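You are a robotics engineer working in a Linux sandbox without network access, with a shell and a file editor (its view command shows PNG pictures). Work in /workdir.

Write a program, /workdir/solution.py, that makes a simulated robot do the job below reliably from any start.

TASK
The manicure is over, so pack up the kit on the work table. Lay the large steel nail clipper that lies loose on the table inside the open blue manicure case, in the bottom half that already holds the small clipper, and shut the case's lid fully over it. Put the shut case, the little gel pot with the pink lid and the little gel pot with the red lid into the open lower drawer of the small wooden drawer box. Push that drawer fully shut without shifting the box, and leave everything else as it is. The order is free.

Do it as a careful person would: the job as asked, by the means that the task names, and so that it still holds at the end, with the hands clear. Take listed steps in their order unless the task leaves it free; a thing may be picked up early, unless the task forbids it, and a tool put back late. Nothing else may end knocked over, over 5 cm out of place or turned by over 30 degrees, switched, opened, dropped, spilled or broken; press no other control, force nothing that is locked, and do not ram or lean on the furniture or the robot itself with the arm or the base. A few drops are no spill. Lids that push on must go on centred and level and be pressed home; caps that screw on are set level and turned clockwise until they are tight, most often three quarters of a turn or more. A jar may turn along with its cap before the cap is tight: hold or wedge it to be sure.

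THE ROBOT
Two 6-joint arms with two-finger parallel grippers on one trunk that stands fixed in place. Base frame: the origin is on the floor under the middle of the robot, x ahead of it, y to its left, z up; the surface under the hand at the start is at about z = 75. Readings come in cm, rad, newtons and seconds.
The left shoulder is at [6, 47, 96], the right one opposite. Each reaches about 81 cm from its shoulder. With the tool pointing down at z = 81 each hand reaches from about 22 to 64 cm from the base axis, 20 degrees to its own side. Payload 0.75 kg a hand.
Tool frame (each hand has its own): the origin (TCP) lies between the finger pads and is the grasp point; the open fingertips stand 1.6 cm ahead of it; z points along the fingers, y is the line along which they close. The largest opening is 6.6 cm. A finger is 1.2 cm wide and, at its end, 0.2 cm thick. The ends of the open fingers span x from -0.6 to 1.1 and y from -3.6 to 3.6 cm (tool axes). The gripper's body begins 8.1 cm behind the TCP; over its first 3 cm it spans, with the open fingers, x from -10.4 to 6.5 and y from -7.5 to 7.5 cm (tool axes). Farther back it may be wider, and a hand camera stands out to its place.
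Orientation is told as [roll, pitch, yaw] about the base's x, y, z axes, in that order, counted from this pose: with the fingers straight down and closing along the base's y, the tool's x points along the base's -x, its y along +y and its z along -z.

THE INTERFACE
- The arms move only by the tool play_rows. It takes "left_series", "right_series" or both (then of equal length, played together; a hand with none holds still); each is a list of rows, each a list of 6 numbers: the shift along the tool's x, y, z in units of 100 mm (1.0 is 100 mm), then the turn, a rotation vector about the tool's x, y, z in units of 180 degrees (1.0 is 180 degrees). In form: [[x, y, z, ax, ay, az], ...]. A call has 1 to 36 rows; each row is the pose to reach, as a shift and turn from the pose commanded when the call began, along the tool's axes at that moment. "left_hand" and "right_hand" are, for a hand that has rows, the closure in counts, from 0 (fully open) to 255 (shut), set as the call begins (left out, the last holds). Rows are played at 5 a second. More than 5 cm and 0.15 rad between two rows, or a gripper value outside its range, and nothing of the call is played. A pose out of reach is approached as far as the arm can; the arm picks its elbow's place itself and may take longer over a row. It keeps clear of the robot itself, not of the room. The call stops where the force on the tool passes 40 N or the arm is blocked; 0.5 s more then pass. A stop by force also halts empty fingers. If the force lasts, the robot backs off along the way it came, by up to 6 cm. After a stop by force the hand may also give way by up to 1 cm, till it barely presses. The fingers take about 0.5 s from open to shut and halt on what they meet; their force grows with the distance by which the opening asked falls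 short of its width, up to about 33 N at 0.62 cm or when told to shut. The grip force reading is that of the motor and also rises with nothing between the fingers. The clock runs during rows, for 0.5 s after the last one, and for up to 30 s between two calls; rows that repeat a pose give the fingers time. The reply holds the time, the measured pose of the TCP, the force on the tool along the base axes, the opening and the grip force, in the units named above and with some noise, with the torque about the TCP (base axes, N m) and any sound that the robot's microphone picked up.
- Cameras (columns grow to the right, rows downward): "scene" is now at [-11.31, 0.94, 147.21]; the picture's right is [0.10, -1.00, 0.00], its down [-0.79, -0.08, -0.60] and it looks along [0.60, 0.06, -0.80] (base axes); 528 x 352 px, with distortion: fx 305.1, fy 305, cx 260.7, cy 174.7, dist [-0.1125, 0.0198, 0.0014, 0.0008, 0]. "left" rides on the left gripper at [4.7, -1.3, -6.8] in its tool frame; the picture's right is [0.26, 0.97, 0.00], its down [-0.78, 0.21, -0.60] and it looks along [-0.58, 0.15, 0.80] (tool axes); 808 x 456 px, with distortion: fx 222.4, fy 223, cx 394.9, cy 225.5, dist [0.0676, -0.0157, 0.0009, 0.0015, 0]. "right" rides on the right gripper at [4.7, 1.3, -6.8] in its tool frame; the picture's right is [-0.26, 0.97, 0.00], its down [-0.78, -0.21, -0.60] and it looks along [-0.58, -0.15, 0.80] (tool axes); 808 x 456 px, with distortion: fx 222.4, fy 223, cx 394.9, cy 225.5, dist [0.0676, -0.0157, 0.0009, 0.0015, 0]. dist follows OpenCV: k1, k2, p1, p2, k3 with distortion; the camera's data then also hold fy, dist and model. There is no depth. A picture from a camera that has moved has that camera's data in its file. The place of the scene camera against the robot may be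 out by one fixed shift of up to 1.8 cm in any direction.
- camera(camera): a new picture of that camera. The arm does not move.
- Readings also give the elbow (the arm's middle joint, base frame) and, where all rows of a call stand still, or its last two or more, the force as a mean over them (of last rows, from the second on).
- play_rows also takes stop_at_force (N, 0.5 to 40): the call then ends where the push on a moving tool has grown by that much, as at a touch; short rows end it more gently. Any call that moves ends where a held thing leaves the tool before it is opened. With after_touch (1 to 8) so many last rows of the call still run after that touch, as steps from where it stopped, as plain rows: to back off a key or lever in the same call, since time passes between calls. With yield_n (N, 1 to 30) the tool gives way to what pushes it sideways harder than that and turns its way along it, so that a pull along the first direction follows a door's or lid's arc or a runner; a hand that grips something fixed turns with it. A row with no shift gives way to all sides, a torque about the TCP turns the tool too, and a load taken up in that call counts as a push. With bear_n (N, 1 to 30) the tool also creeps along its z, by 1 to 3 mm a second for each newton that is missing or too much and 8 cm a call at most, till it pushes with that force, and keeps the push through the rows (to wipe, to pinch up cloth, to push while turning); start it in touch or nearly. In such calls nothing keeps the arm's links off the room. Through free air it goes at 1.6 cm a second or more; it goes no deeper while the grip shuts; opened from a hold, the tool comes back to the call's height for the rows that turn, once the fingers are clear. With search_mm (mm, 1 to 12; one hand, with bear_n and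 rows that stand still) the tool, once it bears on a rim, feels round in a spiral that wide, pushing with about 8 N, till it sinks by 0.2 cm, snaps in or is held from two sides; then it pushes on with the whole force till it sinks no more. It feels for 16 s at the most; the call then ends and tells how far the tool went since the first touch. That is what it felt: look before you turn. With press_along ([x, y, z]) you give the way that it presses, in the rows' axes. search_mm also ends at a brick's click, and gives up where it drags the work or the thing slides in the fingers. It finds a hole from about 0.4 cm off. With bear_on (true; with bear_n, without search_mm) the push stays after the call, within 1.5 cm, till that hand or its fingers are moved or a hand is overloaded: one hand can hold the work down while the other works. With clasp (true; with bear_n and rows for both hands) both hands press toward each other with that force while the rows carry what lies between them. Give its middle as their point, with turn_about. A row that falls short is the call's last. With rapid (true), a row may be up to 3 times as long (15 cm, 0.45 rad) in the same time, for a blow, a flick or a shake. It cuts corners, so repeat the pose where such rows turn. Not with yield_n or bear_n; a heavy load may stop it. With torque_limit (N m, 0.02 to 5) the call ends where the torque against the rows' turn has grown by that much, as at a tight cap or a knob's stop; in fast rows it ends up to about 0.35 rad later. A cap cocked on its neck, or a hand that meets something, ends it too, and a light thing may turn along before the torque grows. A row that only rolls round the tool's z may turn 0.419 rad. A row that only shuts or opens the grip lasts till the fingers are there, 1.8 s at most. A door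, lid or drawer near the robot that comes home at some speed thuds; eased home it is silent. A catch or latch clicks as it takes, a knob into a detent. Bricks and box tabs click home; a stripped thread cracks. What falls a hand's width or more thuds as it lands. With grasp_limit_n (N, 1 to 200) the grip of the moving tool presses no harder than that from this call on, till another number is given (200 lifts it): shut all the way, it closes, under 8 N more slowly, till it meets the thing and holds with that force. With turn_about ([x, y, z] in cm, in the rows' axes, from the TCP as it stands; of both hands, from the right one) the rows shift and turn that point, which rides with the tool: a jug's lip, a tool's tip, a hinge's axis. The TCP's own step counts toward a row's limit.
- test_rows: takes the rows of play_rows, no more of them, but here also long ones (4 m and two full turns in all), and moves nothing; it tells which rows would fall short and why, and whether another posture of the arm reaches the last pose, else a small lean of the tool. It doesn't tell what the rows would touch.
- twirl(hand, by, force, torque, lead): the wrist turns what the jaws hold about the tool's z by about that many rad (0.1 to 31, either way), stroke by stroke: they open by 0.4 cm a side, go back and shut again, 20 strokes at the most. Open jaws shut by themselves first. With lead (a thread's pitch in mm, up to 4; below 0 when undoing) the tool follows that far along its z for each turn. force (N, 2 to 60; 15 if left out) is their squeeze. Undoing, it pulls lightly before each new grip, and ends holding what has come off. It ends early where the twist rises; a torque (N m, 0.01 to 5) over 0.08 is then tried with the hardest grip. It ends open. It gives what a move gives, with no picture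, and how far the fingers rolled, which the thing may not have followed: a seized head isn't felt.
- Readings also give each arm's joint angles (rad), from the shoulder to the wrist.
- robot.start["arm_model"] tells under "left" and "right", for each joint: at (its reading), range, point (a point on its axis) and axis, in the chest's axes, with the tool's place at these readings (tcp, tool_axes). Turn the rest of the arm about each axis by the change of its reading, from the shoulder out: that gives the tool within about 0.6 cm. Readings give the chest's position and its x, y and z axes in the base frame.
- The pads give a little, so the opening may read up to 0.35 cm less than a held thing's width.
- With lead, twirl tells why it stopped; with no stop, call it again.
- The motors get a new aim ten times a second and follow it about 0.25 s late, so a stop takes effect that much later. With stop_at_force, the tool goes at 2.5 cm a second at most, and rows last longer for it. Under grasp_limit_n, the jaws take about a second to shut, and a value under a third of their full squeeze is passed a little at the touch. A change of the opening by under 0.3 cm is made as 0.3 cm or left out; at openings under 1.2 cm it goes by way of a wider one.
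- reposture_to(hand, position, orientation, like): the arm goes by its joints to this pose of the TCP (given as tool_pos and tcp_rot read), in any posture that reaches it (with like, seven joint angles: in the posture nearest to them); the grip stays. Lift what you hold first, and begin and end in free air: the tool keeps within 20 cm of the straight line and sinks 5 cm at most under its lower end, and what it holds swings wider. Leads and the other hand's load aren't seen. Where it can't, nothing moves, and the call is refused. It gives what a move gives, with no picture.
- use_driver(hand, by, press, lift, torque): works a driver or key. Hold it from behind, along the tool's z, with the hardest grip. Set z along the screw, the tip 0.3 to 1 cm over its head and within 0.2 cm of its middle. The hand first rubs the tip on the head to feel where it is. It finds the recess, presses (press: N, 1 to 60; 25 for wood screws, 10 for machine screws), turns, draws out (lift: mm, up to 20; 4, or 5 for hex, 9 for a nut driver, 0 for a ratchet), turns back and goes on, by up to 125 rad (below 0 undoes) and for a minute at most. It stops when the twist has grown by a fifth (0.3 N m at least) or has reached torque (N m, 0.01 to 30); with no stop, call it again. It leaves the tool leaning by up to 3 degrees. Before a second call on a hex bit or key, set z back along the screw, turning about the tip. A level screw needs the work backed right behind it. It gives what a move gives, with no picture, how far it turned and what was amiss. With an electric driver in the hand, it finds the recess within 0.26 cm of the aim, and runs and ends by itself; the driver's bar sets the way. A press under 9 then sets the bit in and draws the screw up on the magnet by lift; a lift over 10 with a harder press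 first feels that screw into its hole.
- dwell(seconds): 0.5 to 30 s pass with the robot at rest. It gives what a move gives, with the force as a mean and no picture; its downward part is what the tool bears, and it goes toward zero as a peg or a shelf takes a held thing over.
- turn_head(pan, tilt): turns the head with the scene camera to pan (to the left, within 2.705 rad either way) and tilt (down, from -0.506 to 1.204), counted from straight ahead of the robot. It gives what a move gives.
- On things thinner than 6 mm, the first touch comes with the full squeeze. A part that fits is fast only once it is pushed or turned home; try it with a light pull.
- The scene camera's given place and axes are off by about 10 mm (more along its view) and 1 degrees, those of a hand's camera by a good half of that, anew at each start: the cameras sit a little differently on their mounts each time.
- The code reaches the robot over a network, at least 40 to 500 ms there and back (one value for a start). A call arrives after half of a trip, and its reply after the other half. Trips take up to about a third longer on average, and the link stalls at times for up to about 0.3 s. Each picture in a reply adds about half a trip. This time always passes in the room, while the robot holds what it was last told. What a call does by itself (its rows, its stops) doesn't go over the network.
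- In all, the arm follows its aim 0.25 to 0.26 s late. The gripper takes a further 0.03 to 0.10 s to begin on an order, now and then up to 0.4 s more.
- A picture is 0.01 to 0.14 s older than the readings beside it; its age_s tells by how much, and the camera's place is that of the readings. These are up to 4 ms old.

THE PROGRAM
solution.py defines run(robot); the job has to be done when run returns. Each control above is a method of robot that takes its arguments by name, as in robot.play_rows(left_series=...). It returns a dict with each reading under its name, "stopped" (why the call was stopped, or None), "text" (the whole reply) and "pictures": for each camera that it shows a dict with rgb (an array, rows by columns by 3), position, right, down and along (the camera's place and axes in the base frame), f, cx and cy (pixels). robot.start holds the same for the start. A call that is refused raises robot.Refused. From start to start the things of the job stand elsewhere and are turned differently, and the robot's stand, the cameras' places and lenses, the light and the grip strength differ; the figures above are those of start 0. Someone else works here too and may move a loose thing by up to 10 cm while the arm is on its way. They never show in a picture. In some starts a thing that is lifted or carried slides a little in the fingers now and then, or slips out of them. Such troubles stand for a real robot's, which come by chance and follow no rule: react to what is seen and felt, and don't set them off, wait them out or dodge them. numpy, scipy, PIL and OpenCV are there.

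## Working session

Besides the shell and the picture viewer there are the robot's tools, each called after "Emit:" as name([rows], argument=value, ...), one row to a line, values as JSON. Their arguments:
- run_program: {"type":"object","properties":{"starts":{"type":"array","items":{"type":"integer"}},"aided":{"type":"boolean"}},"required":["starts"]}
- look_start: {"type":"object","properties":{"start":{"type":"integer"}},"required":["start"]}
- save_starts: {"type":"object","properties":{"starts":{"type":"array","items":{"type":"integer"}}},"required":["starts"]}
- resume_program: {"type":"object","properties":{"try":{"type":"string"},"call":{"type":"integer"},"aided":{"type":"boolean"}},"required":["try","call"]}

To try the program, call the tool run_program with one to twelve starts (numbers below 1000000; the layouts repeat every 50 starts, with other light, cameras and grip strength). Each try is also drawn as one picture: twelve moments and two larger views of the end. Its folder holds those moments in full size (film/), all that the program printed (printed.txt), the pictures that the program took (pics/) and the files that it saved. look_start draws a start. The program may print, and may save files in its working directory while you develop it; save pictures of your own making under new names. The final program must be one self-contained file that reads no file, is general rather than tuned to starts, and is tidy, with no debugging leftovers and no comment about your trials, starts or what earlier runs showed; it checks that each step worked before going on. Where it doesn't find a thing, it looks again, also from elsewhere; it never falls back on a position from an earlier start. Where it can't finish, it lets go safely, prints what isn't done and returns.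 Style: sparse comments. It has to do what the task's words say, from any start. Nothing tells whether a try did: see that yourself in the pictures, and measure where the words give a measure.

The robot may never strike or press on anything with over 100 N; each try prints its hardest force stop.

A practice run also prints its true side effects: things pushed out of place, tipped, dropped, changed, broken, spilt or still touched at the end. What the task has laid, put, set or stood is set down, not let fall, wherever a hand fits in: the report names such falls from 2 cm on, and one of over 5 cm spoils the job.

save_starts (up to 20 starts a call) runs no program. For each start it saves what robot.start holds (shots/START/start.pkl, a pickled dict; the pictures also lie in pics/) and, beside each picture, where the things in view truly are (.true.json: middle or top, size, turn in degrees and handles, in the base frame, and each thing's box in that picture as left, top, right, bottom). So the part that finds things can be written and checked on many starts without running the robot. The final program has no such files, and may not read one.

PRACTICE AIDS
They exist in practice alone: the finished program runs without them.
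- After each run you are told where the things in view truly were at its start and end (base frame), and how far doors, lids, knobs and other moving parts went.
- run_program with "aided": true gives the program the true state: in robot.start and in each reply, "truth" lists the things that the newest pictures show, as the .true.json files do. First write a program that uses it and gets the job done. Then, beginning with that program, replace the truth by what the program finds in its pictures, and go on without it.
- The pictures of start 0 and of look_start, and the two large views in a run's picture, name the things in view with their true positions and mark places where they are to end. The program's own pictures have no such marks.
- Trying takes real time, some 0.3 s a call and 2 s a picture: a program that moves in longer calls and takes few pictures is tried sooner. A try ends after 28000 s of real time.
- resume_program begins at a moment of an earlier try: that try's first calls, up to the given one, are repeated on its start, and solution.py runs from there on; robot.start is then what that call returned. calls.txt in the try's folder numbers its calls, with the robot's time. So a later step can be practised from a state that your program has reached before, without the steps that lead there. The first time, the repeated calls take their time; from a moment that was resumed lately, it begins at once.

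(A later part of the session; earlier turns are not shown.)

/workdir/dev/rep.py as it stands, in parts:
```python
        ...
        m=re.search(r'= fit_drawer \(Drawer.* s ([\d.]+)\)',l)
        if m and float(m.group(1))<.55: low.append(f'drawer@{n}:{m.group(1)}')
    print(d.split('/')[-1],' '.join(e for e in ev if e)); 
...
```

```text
truly, at the start (base frame, cm): manicure case middle [44.4, 0.7, 75.6], turned 174.0 degrees; blue manicure case lid middle [44.0, -3.3, 79.1], turned to 93.1 degrees (shut 0.0, open 180.0); inside of the drawer box lower drawer top [44.8, 15.0, 76.6], turned -90.0 degrees; pink gel pot middle [37.0, 37.0, 76.0], turned -90.0 degrees; red gel pot middle [27.0, 35.0, 76.0], turned -90.0 degrees; drawer box lower drawer middle [44.5, 15.0, 77.8], slid to 14.0 (shut 0.0, open 14.5); pink gel pot lid middle [37.0, 37.0, 76.9], turned -90.0 degrees; red gel pot lid middle [27.0, 35.0, 76.9], turned -90.0 degrees; lid middle [54.5, 37.5, 79.8], turned -70.0 degrees; drawer box upper drawer middle [58.5, 15.0, 84.4], slid to 0.0 (shut 0.0, open 14.5); silver ring middle [47.1, 38.1, 75.2], turned -90.0 degrees; gold ring middle [46.0, 40.7, 75.2], turned -90.0 degrees; blue set pusher elastic middle [44.2, -3.3, 81.0], slid to -0.0 (shut 0.0, open 0.6); body butter jar middle [54.5, 37.5, 77.5], turned -70.0 degrees; blue set ear pick elastic middle [44.2, -3.2, 80.0], slid to -0.0 (shut 0.0, open 0.6); blue set tweezers elastic middle [44.2, -3.1, 78.8], slid to -0.0 (shut 0.0, open 0.6)
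truly, at the end (base frame, cm): drawer box lower drawer middle [58.4, 15.0, 77.8], slid to 0.0 (shut 0.0, open 14.5); gold ring middle [46.0, 40.7, 75.2], turned -90.0 degrees; gel brush middle [47.3, -45.0, 75.4], turned -86.0 degrees; silver ring middle [47.1, 38.1, 75.2], turned -90.0 degrees; lid middle [54.5, 37.5, 79.8], turned -70.0 degrees; dial middle [56.0, -45.0, 79.8], turned to 0.0 degrees (shut 0.0, open 355.0); practice nail on a white stand middle [40.0, -63.0, 76.6], turned -90.0 degrees; night light switch middle [33.6, -70.0, 81.4], turned to -10.0 degrees (shut -10.0, open 10.0); body butter jar middle [54.5, 37.5, 77.5], turned -70.0 degrees; soak bowl middle [52.5, 51.5, 78.4], turned -90.0 degrees; kitchen timer middle [56.0, -45.0, 76.7], turned -90.0 degrees; night light middle [33.2, -70.0, 77.3], turned -90.0 degrees; blue gel pot lid middle [56.5, -34.9, 76.9], turned -76.0 degrees; blue gel pot middle [56.5, -34.9, 76.0], turned -76.0 degrees; practice nail on a black stand middle [40.0, -68.0, 76.6], turned -90.0 degrees; trinket dish middle [51.0, -61.5, 76.2], turned -90.0 degrees
truly, parts that move: blue manicure case lid turns from 0 (shut) to 180 (open) degrees: 93.1 at the start, -0 to 93.1 on the way, 1 at the end; drawer box lower drawer slides from 0 (shut) to 145 (open) mm: 140 at the start, 0 to 140.4 on the way, 0 at the end; drawer box upper drawer slides from 0 (shut) to 145 (open) mm: 0 at the start, 0 to 0 on the way, 0 at the end; blue set pusher elastic slides from 0 (shut) to 6 (open) mm: -0 at the start, -0 to -0 on the way, -0 at the end; blue set ear pick elastic slides from 0 (shut) to 6 (open) mm: -0 at the start, -0 to -0 on the way, -0 at the end; blue set tweezers elastic slides from 0 (shut) to 6 (open) mm: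 -0 at the start, -0 to -0 on the way, -0 at the end; blue set file elastic slides from 0 (shut) to 6 (open) mm: -0 at the start, -0 to -0 on the way, -0 at the end; dial turns from 0 (shut) to 355 (open) degrees: 0 at the start, 0 to 0 on the way, 0 at the end

start 120: the program ran to its end; ended at 389 s after 195 calls; force stops 0; side effects: none; picture: runs/028_start120/film.png
truly, at the start (base frame, cm): large nail clipper middle [36.4, -37.9, 75.1], turned -177.0 degrees; manicure case middle [43.7, -2.9, 75.7], turned 151.0 degrees; blue manicure case lid middle [41.7, -6.5, 79.1], turned to 92.3 degrees (shut 0.0, open 180.0); inside of the drawer box lower drawer top [44.8, 15.0, 76.6], turned -90.0 degrees; pink gel pot middle [37.0, 37.0, 76.0], turned -90.0 degrees; red gel pot middle [27.0, 35.0, 76.0], turned -90.0 degrees; drawer box lower drawer middle [44.5, 15.0, 77.8], slid to 14.0 (shut 0.0, open 14.5); blue set pusher elastic middle [41.9, -6.6, 81.0], slid to -0.0 (shut 0.0, open 0.6); blue set ear pick elastic middle [41.9, -6.5, 79.9], slid to -0.0 (shut 0.0, open 0.6); blue set tweezers elastic middle [42.0, -6.4, 78.8], slid to -0.0 (shut 0.0, open 0.6); blue set file elastic middle [42.1, -6.3, 77.5], slid to -0.0 (shut 0.0, open 0.6); pink gel pot lid middle [37.0, 37.0, 76.9], turned -90.0 degrees; blue set small nail clipper lever middle [44.0, -4.5, 75.8], turned to -0.0 degrees (shut 0.0, open 174.0); blue set small nail clipper jaw middle [44.0, -4.6, 75.7], turned to -0.0 degrees (shut 0.0, open 2.0); blue set small clipper elastic middle [44.4, -4.7, 75.7], slid to 0.24 (shut 0.0, open 0.6); red gel pot lid middle [27.0, 35.0, 76.9], turned -90.0 degrees
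truly, at the end (base frame, cm): drawer box lower drawer middle [58.5, 15.0, 77.8], slid to 0.0 (shut 0.0, open 14.5); gold ring middle [46.0, 40.7, 75.2], turned -90.0 degrees; gel brush middle [47.3, -45.1, 75.4], turned -86.0 degrees; silver ring middle [47.1, 38.1, 75.2], turned -90.0 degrees; lid middle [54.5, 37.5, 79.8], turned -70.0 degrees; dial middle [56.0, -45.0, 79.8], turned to 0.0 degrees (shut 0.0, open 355.0); practice nail on a white stand middle [40.0, -63.0, 76.6], turned -90.0 degrees; night light switch middle [33.6, -70.0, 81.4], turned to -10.0 degrees (shut -10.0, open 10.0); body butter jar middle [54.5, 37.5, 77.5], turned -70.0 degrees; soak bowl middle [52.5, 51.5, 78.4], turned -90.0 degrees; kitchen timer middle [56.0, -45.0, 76.7], turned -90.0 degrees; blue gel pot lid middle [56.5, -34.9, 76.9], turned -76.0 degrees; night light middle [33.2, -70.0, 77.3], turned -90.0 degrees; blue gel pot middle [56.5, -34.9, 76.0], turned -76.0 degrees; practice nail on a black stand middle [40.0, -68.0, 76.6], turned -90.0 degrees; trinket dish middle [51.0, -61.5, 76.2], turned -90.0 degrees
truly, parts that move: blue manicure case lid turns from 0 (shut) to 180 (open) degrees: 92.3 at the start, 0.6 to 92.4 on the way, 1 at the end; drawer box lower drawer slides from 0 (shut) to 145 (open) mm: 140 at the start, -0 to 140 on the way, 0 at the end; blue set pusher elastic slides from 0 (shut) to 6 (open) mm: -0 at the start, -0 to -0 on the way, -0 at the end; blue set ear pick elastic slides from 0 (shut) to 6 (open) mm: -0 at the start, -0 to -0 on the way, -0 at the end; blue set tweezers elastic slides from 0 (shut) to 6 (open) mm: -0 at the start, -0 to -0 on the way, -0 at the end; blue set file elastic slides from 0 (shut) to 6 (open) mm: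 -0 at the start, -0 to -0 on the way, -0 at the end; blue set small nail clipper lever turns from 0 (shut) to 174 (open) degrees: -0 at the start, -0 to -0 on the way, -0 at the end; blue set small nail clipper jaw turns from 0 (shut) to 2 (open) degrees: -0 at the start, -0 to -0 on the way, -0 at the end

start 122: the program ran to its end; ended at 319 s after 196 calls; force stops 0; side effects: none; picture: runs/028_start122/film.png
truly, at the start (base frame, cm): large nail clipper middle [32.9, -22.1, 75.1], turned -92.0 degrees; manicure case middle [50.2, -11.5, 75.7], turned -142.0 degrees; blue manicure case lid middle [52.7, -14.7, 79.1], turned to 92.3 degrees (shut 0.0, open 180.0); inside of the drawer box lower drawer top [44.8, 10.0, 76.6], turned -90.0 degrees; pink gel pot middle [37.0, 32.0, 76.0], turned -90.0 degrees; red gel pot middle [27.0, 30.0, 76.0], turned -90.0 degrees; drawer box lower drawer middle [44.5, 10.0, 77.8], slid to 14.0 (shut 0.0, open 14.5); blue set pusher elastic middle [52.9, -14.6, 81.0], slid to -0.0 (shut 0.0, open 0.6); blue set ear pick elastic middle [52.8, -14.5, 79.9], slid to -0.0 (shut 0.0, open 0.6); blue set tweezers elastic middle [52.8, -14.4, 78.8], slid to -0.0 (shut 0.0, open 0.6); blue case clasp button middle [48.2, -9.0, 76.2], slid to -0.0 (shut 0.0, open 0.2); blue set large nail clipper lever middle [32.9, -22.7, 75.4], turned to -0.0 degrees (shut 0.0, open 174.0); blue set large nail clipper jaw middle [32.9, -22.6, 75.3], turned to -0.0 degrees (shut 0.0, open 2.0); blue set file elastic middle [52.7, -14.3, 77.5], slid to -0.0 (shut 0.0, open 0.6); blue set large clipper elastic middle [50.4, -9.5, 75.6], slid to -0.0 (shut 0.0, open 0.6); blue set small nail clipper lever middle [51.8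, -11.9, 75.8], turned to -0.0 degrees (shut 0.0, open 174.0)
truly, at the end (base frame, cm): drawer box lower drawer middle [58.5, 10.0, 77.8], slid to 0.0 (shut 0.0, open 14.5); gold ring middle [46.0, 35.7, 75.2], turned -90.0 degrees; silver ring middle [47.1, 33.1, 75.2], turned -90.0 degrees; gel brush middle [47.3, -50.1, 75.4], turned -86.0 degrees; lid middle [54.5, 32.5, 79.8], turned -70.0 degrees; soak bowl middle [52.5, 46.5, 78.4], turned -90.0 degrees; dial middle [56.0, -50.0, 79.8], turned to 0.0 degrees (shut 0.0, open 355.0); body butter jar middle [54.5, 32.5, 77.5], turned -70.0 degrees; blue gel pot lid middle [56.5, -39.9, 76.9], turned -76.0 degrees; kitchen timer middle [56.0, -50.0, 76.7], turned -90.0 degrees; blue gel pot middle [56.5, -39.9, 76.0], turned -76.0 degrees; practice nail on a white stand middle [40.0, -68.0, 76.6], turned -90.0 degrees; night light switch middle [33.5, -75.0, 81.4], turned to -10.0 degrees (shut -10.0, open 10.0); brush pot middle [59.5, -58.5, 79.9], turned -90.0 degrees; night light middle [33.2, -75.0, 77.3], turned -90.0 degrees; kettle switch middle [63.8, -46.8, 78.8], turned to 0.0 degrees (shut 0.0, open 14.0)
truly, parts that move: blue manicure case lid turns from 0 (shut) to 180 (open) degrees: 92.3 at the start, -0 to 92.3 on the way, 1 at the end; drawer box lower drawer slides from 0 (shut) to 145 (open) mm: 140 at the start, -0 to 140 on the way, 0 at the end; blue set pusher elastic slides from 0 (shut) to 6 (open) mm: -0 at the start, -0 to -0 on the way, -0 at the end; blue set ear pick elastic slides from 0 (shut) to 6 (open) mm: -0 at the start, -0 to -0 on the way, -0 at the end; blue set tweezers elastic slides from 0 (shut) to 6 (open) mm: -0 at the start, -0 to -0 on the way, -0 at the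 end; blue case clasp button slides from 0 (shut) to 2 (open) mm: -0 at the start, -0 to -0 on the way, -0 at the end; blue set large nail clipper lever turns from 0 (shut) to 174 (open) degrees: -0 at the start, -0 to -0 on the way, -0 at the end; blue set large nail clipper jaw turns from 0 (shut) to 2 (open) degrees: -0 at the start, -0 to -0 on the way, -0 at the end

start 124: the program ran to its end; ended at 391 s after 188 calls; force stops 0; side effects: none; picture: runs/028_start124/film.png
truly, at the start (base frame, cm): large nail clipper middle [46.4, -38.9, 75.1], turned -113.0 degrees; manicure case middle [48.4, -5.8, 75.7], turned -49.0 degrees; blue manicure case lid middle [51.5, -3.0, 79.1], turned to 92.3 degrees (shut 0.0, open 180.0); inside of the drawer box lower drawer top [49.8, 15.0, 76.6], turned -90.0 degrees; pink gel pot middle [42.0, 37.0, 76.0], turned -90.0 degrees; red gel pot middle [32.0, 35.0, 76.0], turned -90.0 degrees; drawer box lower drawer middle [49.5, 15.0, 77.8], slid to 14.0 (shut 0.0, open 14.5); blue set pusher elastic middle [51.3, -2.9, 81.0], slid to -0.0 (shut 0.0, open 0.6); blue case clasp button middle [46.0, -7.9, 76.2], slid to -0.0 (shut 0.0, open 0.2); blue set ear pick elastic middle [51.2, -3.0, 79.9], slid to -0.0 (shut 0.0, open 0.6); blue set large clipper elastic middle [46.3, -5.6, 75.6], slid to -0.0 (shut 0.0, open 0.6); blue set tweezers elastic middle [51.2, -3.0, 78.8], slid to -0.0 (shut 0.0, open 0.6); blue set spare elastic middle [47.4, -4.7, 75.5], slid to -0.0 (shut 0.0, open 0.6); blue set small clipper elastic middle [48.4, -3.8, 75.7], slid to 0.24 (shut 0.0, open 0.6); blue set small nail clipper lever middle [48.7, -4.1, 75.8], turned to -0.0 degrees (shut 0.0, open 174.0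); blue set small nail clipper jaw middle [48.6, -4.1, 75.7], turned to -0.0 degrees (shut 0.0, open 2.0)
truly, at the end (base frame, cm): drawer box lower drawer middle [63.5, 15.0, 77.8], slid to 0.02 (shut 0.0, open 14.5); gel brush middle [52.3, -45.0, 75.4], turned -86.0 degrees; gold ring middle [51.0, 40.7, 75.2], turned -90.0 degrees; silver ring middle [52.1, 38.1, 75.2], turned -90.0 degrees; night light switch middle [38.6, -70.0, 81.4], turned to -10.0 degrees (shut -10.0, open 10.0); practice nail on a white stand middle [45.0, -63.0, 76.6], turned -90.0 degrees; night light middle [38.2, -70.0, 77.3], turned -90.0 degrees; lid middle [59.5, 37.5, 79.8], turned -70.0 degrees; dial middle [61.0, -45.0, 79.8], turned to 0.0 degrees (shut 0.0, open 355.0); practice nail on a black stand middle [45.0, -68.0, 76.6], turned -90.0 degrees; body butter jar middle [59.5, 37.5, 77.5], turned -70.0 degrees; soak bowl middle [57.5, 51.5, 78.4], turned -90.0 degrees; kitchen timer middle [61.0, -45.0, 76.7], turned -90.0 degrees; blue gel pot lid middle [61.5, -34.9, 76.9], turned -76.0 degrees; trinket dish middle [56.0, -61.5, 76.2], turned -90.0 degrees; blue gel pot middle [61.5, -34.9, 76.0], turned -76.0 degrees
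truly, parts that move: blue manicure case lid turns from 0 (shut) to 180 (open) degrees: 92.3 at the start, -0 to 92.3 on the way, 1 at the end; drawer box lower drawer slides from 0 (shut) to 145 (open) mm: 140 at the start, 0.2 to 140 on the way, 0.2 at the end; blue set pusher elastic slides from 0 (shut) to 6 (open) mm: -0 at the start, -0 to -0 on the way, -0 at the end; blue case clasp button slides from 0 (shut) to 2 (open) mm: -0 at the start, -0 to -0 on the way, -0 at the end; blue set ear pick elastic slides from 0 (shut) to 6 (open) mm: -0 at the start, -0 to -0 on the way, -0 at the end; blue set large clipper elastic slides from 0 (shut) to 6 (open) mm: -0 at the start, -0 to 2.1 on the way, 2 at the end; blue set tweezers elastic slides from 0 (shut) to 6 (open) mm: -0 at the start, -0 to -0 on the way, -0 at the end; blue set spare elastic slides from 0 (shut) to 6 (open) mm: -0 at the start, -0 to -0 on the way, -0 at the end

start 125: the program ran to its end; ended at 329 s after 172 calls; force stops 0; side effects: none; picture: runs/028_start125/film.png
truly, at the start (base frame, cm): large nail clipper middle [37.6, -31.1, 75.1], turned -61.0 degrees; manicure case middle [33.7, -21.0, 75.7], turned -87.0 degrees; blue manicure case lid middle [37.8, -20.7, 79.1], turned to 92.3 degrees (shut 0.0, open 180.0); inside of the drawer box lower drawer top [54.8, 15.0, 76.6], turned -90.0 degrees; pink gel pot middle [47.0, 37.0, 76.0], turned -90.0 degrees; red gel pot middle [37.0, 35.0, 76.0], turned -90.0 degrees; drawer box lower drawer middle [54.5, 15.0, 77.8], slid to 14.0 (shut 0.0, open 14.5); blue set ear pick elastic middle [37.7, -20.6, 79.9], slid to -0.0 (shut 0.0, open 0.6); blue set tweezers elastic middle [37.6, -20.6, 78.8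], slid to -0.0 (shut 0.0, open 0.6); blue set file elastic middle [37.4, -20.6, 77.5], slid to -0.0 (shut 0.0, open 0.6); blue set small nail clipper lever middle [34.9, -19.9, 75.8], turned to -0.0 degrees (shut 0.0, open 174.0); blue set small clipper elastic middle [34.9, -19.5, 75.7], slid to 0.24 (shut 0.0, open 0.6); blue set small nail clipper jaw middle [34.9, -19.8, 75.7], turned to -0.0 degrees (shut 0.0, open 2.0); small nail clipper middle [34.9, -19.3, 75.5], turned -87.0 degrees; blue set spare elastic middle [33.6, -19.5, 75.5], slid to -0.0 (shut 0.0, open 0.6); blue set large clipper elastic middle [32.2, -19.6, 75.6], slid to -0.0 (shut 0.0, open 0.6)
truly, at the end (base frame, cm): drawer box lower drawer middle [68.5, 15.0, 77.8], slid to 0.0 (shut 0.0, open 14.5); gel brush middle [57.3, -45.1, 75.4], turned -86.0 degrees; gold ring middle [56.0, 40.7, 75.2], turned -90.0 degrees; silver ring middle [57.1, 38.1, 75.2], turned -90.0 degrees; practice nail on a white stand middle [50.0, -63.0, 76.6], turned -90.0 degrees; night light middle [43.2, -70.0, 77.3], turned -90.0 degrees; lid middle [64.5, 37.5, 79.8], turned -70.0 degrees; dial middle [66.0, -45.0, 79.8], turned to 0.0 degrees (shut 0.0, open 355.0); soak bowl middle [62.5, 51.5, 78.4], turned -90.0 degrees; body butter jar middle [64.5, 37.5, 77.5], turned -70.0 degrees; kitchen timer middle [66.0, -45.0, 76.7], turned -90.0 degrees; blue gel pot lid middle [66.5, -34.9, 76.9], turned -76.0 degrees; trinket dish middle [61.0, -61.5, 76.2], turned -90.0 degrees; practice nail on a green stand middle [50.0, -73.0, 76.6], turned -90.0 degrees; blue gel pot middle [66.5, -34.9, 76.0], turned -76.0 degrees
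truly, parts that move: blue manicure case lid turns from 0 (shut) to 180 (open) degrees: 92.3 at the start, -0 to 95.3 on the way, 1 at the end; drawer box lower drawer slides from 0 (shut) to 145 (open) mm: 140 at the start, -0 to 140 on the way, 0 at the end; blue set ear pick elastic slides from 0 (shut) to 6 (open) mm: -0 at the start, -0 to -0 on the way, -0 at the end; blue set tweezers elastic slides from 0 (shut) to 6 (open) mm: -0 at the start, -0 to -0 on the way, -0 at the end; blue set file elastic slides from 0 (shut) to 6 (open) mm: -0 at the start, -0 to -0 on the way, -0 at the end; blue set small nail clipper lever turns from 0 (shut) to 174 (open) degrees: -0 at the start, -0 to -0 on the way, -0 at the end; blue set small clipper elastic slides from 0 (shut) to 6 (open) mm: 2.4 at the start, 2.4 to 2.4 on the way, 2.4 at the end; blue set small nail clipper jaw turns from 0 (shut) to 2 (open) degrees: -0 at the start, -0 to -0 on the way, -0 at the end

start 131: the program ran to its end; ended at 425 s after 205 calls; force stops 0; side effects: none; picture: runs/028_start131/film.png
truly, at the start (base frame, cm): large nail clipper middle [42.6, -35.4, 75.1], turned 92.0 degrees; manicure case middle [53.2, -6.0, 75.7], turned 124.0 degrees; blue manicure case lid middle [49.7, -8.3, 79.1], turned to 92.3 degrees (shut 0.0, open 180.0); inside of the drawer box lower drawer top [49.8, 20.0, 76.6], turned -90.0 degrees; pink gel pot middle [42.0, 42.0, 76.0], turned -90.0 degrees; red gel pot middle [32.0, 40.0, 76.0], turned -90.0 degrees; drawer box lower drawer middle [49.5, 20.0, 77.8], slid to 14.0 (shut 0.0, open 14.5); blue set tweezers elastic middle [50.0, -8.3, 78.8], slid to -0.0 (shut 0.0, open 0.6); blue set file elastic middle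 [50.2, -8.2, 77.5], slid to -0.0 (shut 0.0, open 0.6); red gel pot lid middle [32.0, 40.0, 76.9], turned -90.0 degrees; blue set small nail clipper lever middle [52.7, -7.5, 75.8], turned to -0.0 degrees (shut 0.0, open 174.0); pink gel pot lid middle [42.0, 42.0, 76.9], turned -90.0 degrees; blue set small nail clipper jaw middle [52.7, -7.6, 75.7], turned to -0.0 degrees (shut 0.0, open 2.0); blue set small clipper elastic middle [52.9, -7.9, 75.7], slid to 0.24 (shut 0.0, open 0.6); small nail clipper middle [53.0, -8.0, 75.5], turned 124.0 degrees; blue set large clipper elastic middle [55.2, -6.4, 75.6], slid to -0.0 (shut 0.0, open 0.6)
truly, at the end (base frame, cm): drawer box lower drawer middle [63.5, 20.0, 77.8], slid to 0.0 (shut 0.0, open 14.5); night light switch middle [38.6, -65.0, 81.4], turned to -10.0 degrees (shut -10.0, open 10.0); practice nail on a white stand middle [45.0, -58.0, 76.6], turned -90.0 degrees; night light middle [38.2, -65.0, 77.3], turned -90.0 degrees; gel brush middle [52.3, -40.1, 75.4], turned -86.0 degrees; gold ring middle [51.0, 45.7, 75.2], turned -90.0 degrees; silver ring middle [52.1, 43.1, 75.2], turned -90.0 degrees; practice nail on a black stand middle [45.0, -63.0, 76.6], turned -90.0 degrees; lid middle [59.5, 42.5, 79.8], turned -70.0 degrees; dial middle [61.0, -40.0, 79.8], turned to 0.0 degrees (shut 0.0, open 355.0); trinket dish middle [56.0, -56.5, 76.2], turned -90.0 degrees; body butter jar middle [59.5, 42.5, 77.5], turned -70.0 degrees; practice nail on a green stand middle [45.0, -68.0, 76.6], turned -90.0 degrees; kitchen timer middle [61.0, -40.0, 76.7], turned -90.0 degrees; soak bowl middle [57.5, 56.5, 78.4], turned -90.0 degrees; brush pot middle [64.5, -48.5, 79.9], turned -90.0 degrees
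truly, parts that move: blue manicure case lid turns from 0 (shut) to 180 (open) degrees: 92.3 at the start, -0 to 94.7 on the way, 1 at the end; drawer box lower drawer slides from 0 (shut) to 145 (open) mm: 140 at the start, -0 to 140 on the way, 0 at the end; blue set tweezers elastic slides from 0 (shut) to 6 (open) mm: -0 at the start, -0 to -0 on the way, -0 at the end; blue set file elastic slides from 0 (shut) to 6 (open) mm: -0 at the start, -0 to -0 on the way, -0 at the end; blue set small nail clipper lever turns from 0 (shut) to 174 (open) degrees: -0 at the start, -0 to -0 on the way, -0 at the end; blue set small nail clipper jaw turns from 0 (shut) to 2 (open) degrees: -0 at the start, -0 to -0 on the way, -0 at the end; blue set small clipper elastic slides from 0 (shut) to 6 (open) mm: 2.4 at the start, 2.4 to 2.4 on the way, 2.4 at the end; blue set large clipper elastic slides from 0 (shut) to 6 (open) mm: -0 at the start, -0 to 2.1 on the way, 2 at the end
Trying again: the left arm was stopped: stopped in row 5 (left hand): the held thing left the tool; the commanded pose is now the measured one.

start 132: the program ran to its end; ended at 386 s after 187 calls; force stops 0; side effects: none; picture: runs/028_start132/film.png
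truly, at the start (base frame, cm): large nail clipper middle [44.6, -29.3, 75.1], turned -27.0 degrees; manicure case middle [48.2, -14.0, 75.7], turned -70.0 degrees; blue manicure case lid middle [52.1, -12.5, 79.1], turned to 92.3 degrees (shut 0.0, open 180.0); inside of the drawer box lower drawer top [44.8, 15.0, 76.6], turned -90.0 degrees; pink gel pot middle [37.0, 37.0, 76.0], turned -90.0 degrees; red gel pot middle [27.0, 35.0, 76.0], turned -90.0 degrees; drawer box lower drawer middle [44.5, 15.0, 77.8], slid to 14.0 (shut 0.0, open 14.5); blue set pusher elastic middle [52.0, -12.4, 81.0], slid to -0.0 (shut 0.0, open 0.6); blue set ear pick elastic middle [51.9, -12.4, 79.9], slid to -0.0 (shut 0.0, open 0.6); blue case clasp button middle [45.2, -15.0, 76.2], slid to -0.0 (shut 0.0, open 0.2); blue set tweezers elastic middle [51.8, -12.4, 78.8], slid to -0.0 (shut 0.0, open 0.6); blue set large clipper elastic middle [46.4, -13.1, 75.6], slid to -0.0 (shut 0.0, open 0.6); blue set spare elastic middle [47.7, -12.6, 75.5], slid to -0.0 (shut 0.0, open 0.6); blue set file elastic middle [51.6, -12.5, 77.5], slid to -0.0 (shut 0.0, open 0.6); blue set small nail clipper lever middle [49.1, -12.6, 75.8], turned to -0.0 degrees (shut 0.0, open 174.0); blue set small clipper elastic middle [48.9, -12.1, 75.7], slid to 0.24 (shut 0.0, open 0.6)
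truly, at the end (base frame, cm): drawer box lower drawer middle [58.5, 15.0, 77.8], slid to 0.0 (shut 0.0, open 14.5); gold ring middle [46.0, 40.7, 75.2], turned -90.0 degrees; gel brush middle [47.3, -45.0, 75.4], turned -86.0 degrees; silver ring middle [47.1, 38.1, 75.2], turned -90.0 degrees; lid middle [54.5, 37.5, 79.8], turned -70.0 degrees; dial middle [56.0, -45.0, 79.8], turned to 0.0 degrees (shut 0.0, open 355.0); practice nail on a white stand middle [40.0, -63.0, 76.6], turned -90.0 degrees; night light switch middle [33.6, -70.0, 81.4], turned to -10.0 degrees (shut -10.0, open 10.0); body butter jar middle [54.5, 37.5, 77.5], turned -70.0 degrees; kitchen timer middle [56.0, -45.0, 76.7], turned -90.0 degrees; soak bowl middle [52.5, 51.5, 78.4], turned -90.0 degrees; night light middle [33.2, -70.0, 77.3], turned -90.0 degrees; blue gel pot lid middle [56.5, -34.9, 76.9], turned -76.0 degrees; blue gel pot middle [56.5, -34.9, 76.0], turned -76.0 degrees; practice nail on a black stand middle [40.0, -68.0, 76.6], turned -90.0 degrees; trinket dish middle [51.0, -61.5, 76.2], turned -90.0 degrees
truly, parts that move: blue manicure case lid turns from 0 (shut) to 180 (open) degrees: 92.3 at the start, -0 to 92.3 on the way, 1 at the end; drawer box lower drawer slides from 0 (shut) to 145 (open) mm: 140 at the start, -0 to 140 on the way, 0 at the end; blue set pusher elastic slides from 0 (shut) to 6 (open) mm: -0 at the start, -0 to -0 on the way, -0 at the end; blue set ear pick elastic slides from 0 (shut) to 6 (open) mm: -0 at the start, -0 to -0 on the way, -0 at the end; blue case clasp button slides from 0 (shut) to 2 (open) mm: -0 at the start, -0 to -0 on the way, -0 at the end; blue set tweezers elastic slides from 0 (shut) to 6 (open) mm: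 -0 at the start, -0 to -0 on the way, -0 at the end; blue set large clipper elastic slides from 0 (shut) to 6 (open) mm: -0 at the start, -0 to 2.1 on the way, 2 at the end; blue set spare elastic slides from 0 (shut) to 6 (open) mm: -0 at the start, -0 to -0 on the way, -0 at the end

start 134: the program ran to its end; ended at 327 s after 166 calls; force stops 0; side effects: none; picture: runs/028_start134/film.png
truly, at the start (base frame, cm): large nail clipper middle [36.1, -42.3, 75.1], turned -28.0 degrees; manicure case middle [31.2, -7.5, 75.7], turned -164.0 degrees; blue manicure case lid middle [32.4, -11.5, 79.1], turned to 92.3 degrees (shut 0.0, open 180.0); inside of the drawer box lower drawer top [44.8, 15.0, 76.6], turned -90.0 degrees; pink gel pot middle [37.0, 37.0, 76.0], turned -90.0 degrees; red gel pot middle [27.0, 35.0, 76.0], turned -90.0 degrees; drawer box lower drawer middle [44.5, 15.0, 77.8], slid to 14.0 (shut 0.0, open 14.5); blue set ear pick elastic middle [32.5, -11.3, 79.9], slid to -0.0 (shut 0.0, open 0.6); blue set tweezers elastic middle [32.5, -11.2, 78.8], slid to -0.0 (shut 0.0, open 0.6); blue set file elastic middle [32.5, -11.1, 77.5], slid to -0.0 (shut 0.0, open 0.6); blue set small nail clipper lever middle [32.6, -8.5, 75.8], turned to -0.0 degrees (shut 0.0, open 174.0); blue case clasp button middle [30.4, -4.4, 76.2], slid to -0.0 (shut 0.0, open 0.2); blue set small clipper elastic middle [33.0, -8.4, 75.7], slid to 0.24 (shut 0.0, open 0.6); blue set small nail clipper jaw middle [32.7, -8.5, 75.7], turned to -0.0 degrees (shut 0.0, open 2.0); blue set large clipper elastic middle [32.2, -5.8, 75.6], slid to -0.0 (shut 0.0, open 0.6); blue set spare elastic middle [32.6, -7.1, 75.5], slid to -0.0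 (shut 0.0, open 0.6)
truly, at the end (base frame, cm): drawer box lower drawer middle [58.5, 15.0, 77.8], slid to 0.0 (shut 0.0, open 14.5); gold ring middle [46.0, 40.7, 75.2], turned -90.0 degrees; gel brush middle [47.3, -45.1, 75.4], turned -86.0 degrees; silver ring middle [47.1, 38.1, 75.2], turned -90.0 degrees; lid middle [54.5, 37.5, 79.8], turned -70.0 degrees; dial middle [56.0, -45.0, 79.8], turned to 0.0 degrees (shut 0.0, open 355.0); practice nail on a white stand middle [40.0, -63.0, 76.6], turned -90.0 degrees; night light switch middle [33.6, -70.0, 81.4], turned to -10.0 degrees (shut -10.0, open 10.0); body butter jar middle [54.5, 37.5, 77.5], turned -70.0 degrees; soak bowl middle [52.5, 51.5, 78.4], turned -90.0 degrees; kitchen timer middle [56.0, -45.0, 76.7], turned -90.0 degrees; blue gel pot lid middle [56.5, -34.9, 76.9], turned -76.0 degrees; night light middle [33.2, -70.0, 77.3], turned -90.0 degrees; blue gel pot middle [56.5, -34.9, 76.0], turned -76.0 degrees; practice nail on a black stand middle [40.0, -68.0, 76.6], turned -90.0 degrees; trinket dish middle [51.0, -61.5, 76.2], turned -90.0 degrees
truly, parts that move: blue manicure case lid turns from 0 (shut) to 180 (open) degrees: 92.3 at the start, 0.5 to 94.1 on the way, 1 at the end; drawer box lower drawer slides from 0 (shut) to 145 (open) mm: 140 at the start, -0 to 140 on the way, 0 at the end; blue set ear pick elastic slides from 0 (shut) to 6 (open) mm: -0 at the start, -0 to -0 on the way, -0 at the end; blue set tweezers elastic slides from 0 (shut) to 6 (open) mm: -0 at the start, -0 to -0 on the way, -0 at the end; blue set file elastic slides from 0 (shut) to 6 (open) mm: -0 at the start, -0 to -0 on the way, -0 at the end; blue set small nail clipper lever turns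 from 0 (shut) to 174 (open) degrees: -0 at the start, -0 to -0 on the way, -0 at the end; blue case clasp button slides from 0 (shut) to 2 (open) mm: -0 at the start, -0 to -0 on the way, -0 at the end; blue set small clipper elastic slides from 0 (shut) to 6 (open) mm: 2.4 at the start, 2.4 to 2.4 on the way, 2.4 at the end

start 141: the program ran to its end; ended at 356 s after 183 calls; force stops 0; side effects: none; picture: runs/028_start141/film.png
truly, at the start (base frame, cm): large nail clipper middle [40.5, -17.6, 75.1], turned -56.0 degrees; manicure case middle [50.8, -16.4, 75.7], turned 122.0 degrees; blue manicure case lid middle [47.2, -18.7, 79.1], turned to 92.3 degrees (shut 0.0, open 180.0); inside of the drawer box lower drawer top [44.8, 15.0, 76.6], turned -90.0 degrees; pink gel pot middle [37.0, 37.0, 76.0], turned -90.0 degrees; red gel pot middle [27.0, 35.0, 76.0], turned -90.0 degrees; drawer box lower drawer middle [44.5, 15.0, 77.8], slid to 14.0 (shut 0.0, open 14.5); blue set ear pick elastic middle [47.4, -18.7, 79.9], slid to -0.0 (shut 0.0, open 0.6); blue set tweezers elastic middle [47.5, -18.7, 78.8], slid to -0.0 (shut 0.0, open 0.6); blue set large nail clipper lever middle [40.8, -18.1, 75.4], turned to -0.0 degrees (shut 0.0, open 174.0); blue set large nail clipper jaw middle [40.8, -18.0, 75.3], turned to -0.0 degrees (shut 0.0, open 2.0); blue set file elastic middle [47.7, -18.6, 77.5], slid to -0.0 (shut 0.0, open 0.6); blue set small nail clipper lever middle [50.2, -18.0, 75.8], turned to -0.0 degrees (shut 0.0, open 174.0); blue set small nail clipper jaw middle [50.2, -18.1, 75.7], turned to -0.0 degrees (shut 0.0, open 2.0); blue set small clipper elastic middle [50.4, -18.4, 75.7], slid to 0.24 (shut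 0.0, open 0.6); blue case clasp button middle [53.5, -14.8, 76.2], slid to -0.0 (shut 0.0, open 0.2)
truly, at the end (base frame, cm): drawer box lower drawer middle [58.5, 15.0, 77.8], slid to 0.0 (shut 0.0, open 14.5); gold ring middle [46.0, 40.7, 75.2], turned -90.0 degrees; silver ring middle [47.1, 38.1, 75.2], turned -90.0 degrees; gel brush middle [47.3, -45.0, 75.4], turned -86.0 degrees; lid middle [54.5, 37.5, 79.8], turned -70.0 degrees; dial middle [56.0, -45.0, 79.8], turned to 0.0 degrees (shut 0.0, open 355.0); practice nail on a white stand middle [40.0, -63.0, 76.6], turned -90.0 degrees; body butter jar middle [54.5, 37.5, 77.5], turned -70.0 degrees; night light switch middle [33.6, -70.0, 81.4], turned to -10.0 degrees (shut -10.0, open 10.0); soak bowl middle [52.5, 51.5, 78.4], turned -90.0 degrees; kitchen timer middle [56.0, -45.0, 76.7], turned -90.0 degrees; blue gel pot lid middle [56.5, -34.9, 76.9], turned -76.0 degrees; night light middle [33.2, -70.0, 77.3], turned -90.0 degrees; blue gel pot middle [56.5, -34.9, 76.0], turned -76.0 degrees; practice nail on a black stand middle [40.0, -68.0, 76.6], turned -90.0 degrees; trinket dish middle [51.0, -61.5, 76.2], turned -90.0 degrees
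truly, parts that move: blue manicure case lid turns from 0 (shut) to 180 (open) degrees: 92.3 at the start, -0 to 92.3 on the way, 1 at the end; drawer box lower drawer slides from 0 (shut) to 145 (open) mm: 140 at the start, -0 to 140 on the way, 0 at the end; blue set ear pick elastic slides from 0 (shut) to 6 (open) mm: -0 at the start, -0 to -0 on the way, -0 at the end; blue set tweezers elastic slides from 0 (shut) to 6 (open) mm: -0 at the start, -0 to -0 on the way, -0 at the end; blue set large nail clipper lever turns from 0 (shut) to 174 (open) degrees: -0 at the start, -0 to -0 on the way, -0 at the end; blue set large nail clipper jaw turns from 0 (shut) to 2 (open) degrees: -0 at the start, -0 to -0 on the way, -0 at the end; blue set file elastic slides from 0 (shut) to 6 (open) mm: -0 at the start, -0 to -0 on the way, -0 at the end; blue set small nail clipper lever turns from 0 (shut) to 174 (open) degrees: -0 at the start, -0 to -0 on the way, -0 at the end
```

```bash
cd /workdir/dev; sed -i "s/if m and float(m.group(1))<.55: low.append(f'drawer/if m and float(m.group(1))<.55 and not any(x.startswith(f'drawer@{n}:') for x in low): low.append(f'drawer/" rep.py; python3 rep.py 028 | cut -c1-420
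```

```text
028_start103 clip@16 lid@49 press@52 hand@60 take@60 set@66 take@84 set@90 [91:stopped in row 6 (left hand): the held thing left the tool; the comman] !!the left arm was stopped: stopped in row 6 (left hand): the held thing left the tool; the commanded pose is now the measured one letgo@91 take@98 set@104 pot@118 pot@140 pot@162 front 3.62/0.77 front 1.75/0.78 front 0.02/0.78 letgo@198
    low: drawer@9:0.52 drawer@84:0.48 drawer@142:0.52 drawer@152:0.41
    printed: Trying again: the left arm was stopped: stopped in row 6 (left hand): the held thing left the tool; the commanded pose is now the measured one.
    end: out -0.0 box shift 0.0 0.0 manicure [-7.3 -4.1] z77.1 t0 pink [-10.5   3.3] z77.6 t0 red [-5.2  4.9] z77.6 t0 lid 1.0 clip-case [75.8 51.   8. ]
028_start109 clip@16 lid@48 press@51 hand@58 take@58 set@64 take@82 set@88 pot@101 pot@123 pot@144 front 2.41/0.79 front 0.02/0.78 letgo@166
    end: out 0.0 box shift 0.0 0.0 manicure [-6.8 -4.5] z77.1 t0 pink [-10.1   3.6] z77.6 t0 red [-7.2  4.8] z77.6 t0 lid 1.0 clip-case [ 75.7 175.    5. ]
028_start113 clip@16 lid@47 press@50 hand@58 take@58 set@64 take@80 set@87 pot@100 pot@121 pot@142 front 2.26/0.80 front 0.02/0.77 letgo@167
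    end: out -0.0 box shift 0.0 0.0 manicure [-7.1 -4.5] z77.1 t0 pink [-10.3   3.7] z77.6 t0 red [-5.3  4.6] z77.6 t0 lid 1.0 clip-case [ 75.7 -90.    7. ]
028_start115 drag@16 clip@28 lid@60 press@63 take@73 set@81 pot@94 pot@116 pot@138 front 3.30/0.79 front 1.69/0.78 front -0.01/0.80 letgo@170
    low: case@12:0.46
    end: out 0.0 box shift -0.1 0.0 manicure [-7.1 -4. ] z77.1 t0 pink [-9.9  4.4] z77.6 t0 red [-5.1  5.3] z77.6 t0 lid 1.0 clip-case [ 75.8 170.    8. ]
028_start120 drag@31 clip@43 lid@73 press@76 hand@83 take@83 set@89 take@107 set@113 pot@127 pot@149 pot@172 front 3.11/0.76 [191:heard: thud] front 0.01/0.76 letgo@194
    low: clipper@25:None clipper@29:None
    end: out -0.0 box shift 0.0 0.0 manicure [-7.1 -4.4] z77.1 t0 pink [-10.    3.7] z77.6 t0 red [-5.3  4.5] z77.6 t0 lid 1.0 clip-case [ 75.7 -31.    7. ]
028_start122 drag@16 clip@32 lid@65 press@68 hand@76 take@76 set@82 take@100 set@106 pot@120 pot@141 pot@163 front 3.65/0.80 front 1.81/0.78 front 0.01/0.77 letgo@195
    low: drawer@154:0.42
    end: out -0.0 box shift 0.0 0.0 manicure [-6.7 -4.1] z77.1 t0 pink [-4.7  5. ] z77.6 t0 red [-10.    4.2] z77.6 t0 lid 1.0 clip-case [  75.8 -143.     8. ]
028_start124 drag@16 clip@32 lid@65 press@68 hand@76 take@76 set@82 take@99 set@106 pot@121 pot@143 pot@162 front 1.94/0.79 front 0.04/0.76 letgo@187
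    low: drawer@133:0.47 drawer@155:0.00
    end: out 0.02 box shift 0.0 0.0 manicure [-6.5 -4.1] z77.1 t0 pink [-3.6  5.5] z77.6 t0 red [-9.6  4. ] z77.6 t0 lid 1.0 clip-case [ 75.7 -50.    7. ]
028_start125 clip@16 lid@50 press@53 hand@61 take@61 set@67 take@85 set@91 pot@104 pot@127 pot@148 front 2.46/0.79 front 0.00/0.78 letgo@171
    low: drawer@139:0.53
    end: out -0.0 box shift 0.0 0.0 manicure [-6.9 -4. ] z77.1 t0 pink [-10.    4.6] z77.6 t0 red [-5.2  5.2] z77.6 t0 lid 1.0 clip-case [75.7 91.  12. ]
028_start131 drag@12 clip@28 lid@60 press@63 hand@70 take@70 set@76 take@95 set@101 [102:stopped in row 5 (left hand): the held thing left the tool; the comman] !!the left arm was stopped: stopped in row 5 (left hand): the held thing left the tool; the commanded pose is now the measured one letgo@102 take@110 set@116 pot@130 pot@152 pot@174 front 3.87/0.69 front 1.67/0.78 front -0.01/0.78 letgo@204
    low: drawer@9:0.40 clipper@24:None drawer@165:0.43
    printed: Trying again: the left arm was stopped: stopped in row 5 (left hand): the held thing left the tool; the commanded pose is now the measured one.
    end: out -0.0 box shift 0.0 0.0 manicure [-7.3 -4.6] z77.1 t0 pink [-10.5   3.9] z77.6 t0 red [-5.7  4.7] z77.6 t0 lid 1.0 clip-case [ 75.7 125.    7. ]
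028_start132 drag@16 clip@32 lid@64 press@67 hand@75 take@75 set@81 take@99 set@105 pot@119 pot@141 pot@162 front 2.68/0.77 front 0.01/0.76 letgo@186
    low: drawer@153:0.47
    end: out -0.0 box shift 0.0 0.0 manicure [-6.7 -4.3] z77.1 t0 pink [-10.2   3.6] z77.6 t0 red [-5.2  4.5] z77.6 t0 lid 1.0 clip-case [ 75.8 -69.    8. ]
028_start134 clip@16 lid@47 press@50 hand@57 take@57 set@63 take@81 set@87 pot@101 pot@122 pot@143 front 3.10/0.77 front 0.01/0.78 letgo@165
    low: case@35:0.45 drawer@134:0.39
    end: out -0.0 box shift 0.0 0.0 manicure [-7.  -3.9] z77.1 t0 pink [-10.    3.9] z77.6 t0 red [-5.2  5.2] z77.6 t0 lid 1.0 clip-case [ 75.7 -94.    7. ]
028_start141 drag@16 clip@29 lid@62 press@65 hand@73 take@73 set@80 take@98 set@104 pot@118 pot@139 pot@160 front 2.86/0.79 front 0.00/0.78 letgo@182
    low: drawer@151:0.50
    end: out -0.0 box shift 0.0 0.0 manicure [-6.9 -4.2] z77.1 t0 pink [-10.1   3.5] z77.6 t0 red [-5.8  4.8] z77.6 t0 lid 1.0 clip-case [ 75.8 121.    8. ]
```

```bash
cd /workdir/dev; awk '/^8[6-9] |^9[0-2] /{p=1} /^93 /{p=0} p' ../runs/028_start103/out.txt | cut -c1-170; echo; awk '/^9[7-9] /{p=1} /^103 /{p=0} p' ../runs/028_start131/out.txt | cut -c1-170; echo;  awk '/^18[3-9] /{p=1} /^194 /{p=0} p' ../runs/028_start120/out.txt | cut -c1-150
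```

```text
86 camera left
  = fit_shut_case (Case([32.33  0.89] yaw 50.7 lid 0 fl 75.0 s 0.90), [ 0.   -0.   -0.12])
87 play l 4 133.6 [32.94, 1.54, 79.25] [  -1   19 -129] F [ 1 -4  6] op 6.59
88 camera left
  = fit_shut_case (Case([32.39  0.92] yaw 50.8 lid 0 fl 75.0 s 0.90), [ 0.   -0.   -0.01])
89 play l 6 135.6 [33.01, 1.81, 76.49] [  -1   20 -130] F [-1  1  6] op 6.59
90 play l 4 137.3 [33.01, 1.82, 76.45] [  -1   20 -130] F [0 2 7] op 5.9
      T icure case lid [32.2, 0.3, 76.8] 1.0
>> set_case . L[ 0.84 -0.71  0.09] Case([48.84  5.79] yaw -0.3 lid 0 fl 76.6 s 0.00) 7.50
91 play l 6 139.9 [32.9, 1.93, 83.6] [  -2   20 -130] F [  7 -15   0] op 0.0 stopped in row 6 (left hand): the held thing left the tool; the commanded pose is now the mea
      T manicure case [33.0, 2.4, 75.6] 48.0 1
      T icure case lid [33.0, 2.4, 76.8] 1.0
!! set_case Stopped('the left arm was stopped: stopped in row 6 (left hand): the held thing left the tool; the commanded pose is now the measured one')
>> let_go .
92 play l 4 141.9 [32.88, 1.94, 83.52] [  -2   20 -130] F [ 0  3 -1] op 1.2

97 camera left
  = fit_shut_case (Case([38.15  1.4 ] yaw -179.0 lid 0 fl 75.0 s 0.86), [-0.    0.01 -0.5 ])
98 play l 4 189.6 [35.82, 1.37, 79.86] [  -1   -4 -179] F [ 2 -2  5] op 6.6
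99 camera left
  = fit_shut_case (Case([38.28  1.43] yaw -178.9 lid 0 fl 75.0 s 0.85), [-0. -0.  0.])
100 play l 6 192.5 [35.87, 1.25, 77.41] [   0   -4 -179] F [ 3 -3  4] op 6.6
101 play l 4 194.5 [35.88, 1.25, 77.36] [   0   -4 -179] F [ 13 -17   8] op 5.92
      T manicure case [37.9, 0.3, 75.5] -177.0 0
      T icure case lid [37.9, 0.3, 76.8] 1.0
>> set_case . L[ 3.18 -2.63 -0.42] Case([49.93 16.19] yaw 178.1 lid 0 fl 76.6 s 0.00) 7.50
102 play l 8 197.1 [35.88, 1.45, 83.7] [  -1   -4 -179] F [ 5 -9  2] op 0.0 stopped in row 5 (left hand): the held thing left the tool; the commanded pose is now the meas
      T manicure case [37.6, 0.6, 75.5] -178.0 0
      T icure case lid [37.6, 0.6, 76.8] 1.0
!! set_case Stopped('the left arm was stopped: stopped in row 5 (left hand): the held thing left the tool; the commanded pose is now the measured one')
>> let_go .

183 play l 3 366.3 [45.35, 15.1, 80.27] [  2 -38  -2] F [ 11 -12  -7] op 0.0
      T x lower drawer [55.4, 15.0, 77.8] 3.06
184 play l 8 368.7 [45.74, 15.14, 90.26] [  1 -38  -1] F [ -2   2 -10] op 0.0
185 camera left
  = fit_front Drawer([51.6  14.89] yaw -0.5 out 3.11 s 0.76)
186 play l 11 373.5 [45.57, 15.19, 80.28] [  2 -38  -2] F [ 3 -3  5] op 0.0
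187 play l 7 375.9 [49.52, 14.51, 80.49] [  2 -38  -2] F [-14   6   5] op 0.0
      T manicure case [57.9, 10.6, 77.1] 1.0 0
      T icure case lid [57.9, 10.6, 78.4] 1.0
      T pink gel pot [55.0, 18.7, 77.6] -120.0 0
      T red gel pot [59.7, 19.5, 77.6] 119.0 0
      T x lower drawer [57.5, 15.0, 77.8] 0.99
188 play l 1 376.9 [49.71, 14.56, 80.54] [  1 -38  -2] F [-18  12   5] op 0.0
      T manicure case [58.1, 10.6, 77.1] 1.0 0
      T icure case lid [58.1, 10.6, 78.4] 1.0
      T pink gel pot [55.2, 18.7, 77.6] -120.0 0
      T red gel pot [59.9, 19.5, 77.6] 119.0 0
      T x lower drawer [57.7, 15.0, 77.8] 0.79
189 play l 1 377.9 [49.97, 14.53, 80.46] [  2 -38  -2] F [-18  11   5] op 0.0
      T manicure case [58.4, 10.6, 77.1] 1.0 0
      T icure case lid [58.4, 10.6, 78.4] 1.0
      T pink gel pot [55.4, 18.7, 77.6] -120.0 0
      T red gel pot [60.2, 19.5, 77.6] 119.0 0
      T x lower drawer [58.0, 15.0, 77.8] 0.54
190 play l 1 379.0 [50.15, 14.48, 80.44] [  2 -38  -2] F [-18  12   5] op 0.0
      T manicure case [58.6, 10.6, 77.1] 1.0 0
      T icure case lid [58.6, 10.6, 78.4] 1.0
      T pink gel pot [55.6, 18.7, 77.6] -120.0 0
      T red gel pot [60.3, 19.5, 77.6] 119.0 0
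      T x lower drawer [58.1, 15.0, 77.8] 0.37
191 play l 1 379.9 [50.5, 14.55, 80.45] [  1 -38  -2] F [-18  11   6] op 0.0 heard: thud
      T manicure case [58.9, 10.6, 77.1] 1.0 0
      T icure case lid [58.9, 10.6, 78.4] 1.0
      T pink gel pot [56.0, 18.7, 77.6] -120.0 0
      T red gel pot [60.7, 19.5, 77.6] 119.0 0
      T x lower drawer [58.5, 15.0, 77.8] -0.0
  = push -0.26
192 play l 5 381.7 [48.15, 15.24, 80.2] [  2 -38  -2] F [ 12 -13  -8] op 0.0
193 play l 8 384.1 [45.76, 14.92, 90.29] [  2 -38  -1] F [ 0  4 -9] op 0.0
```

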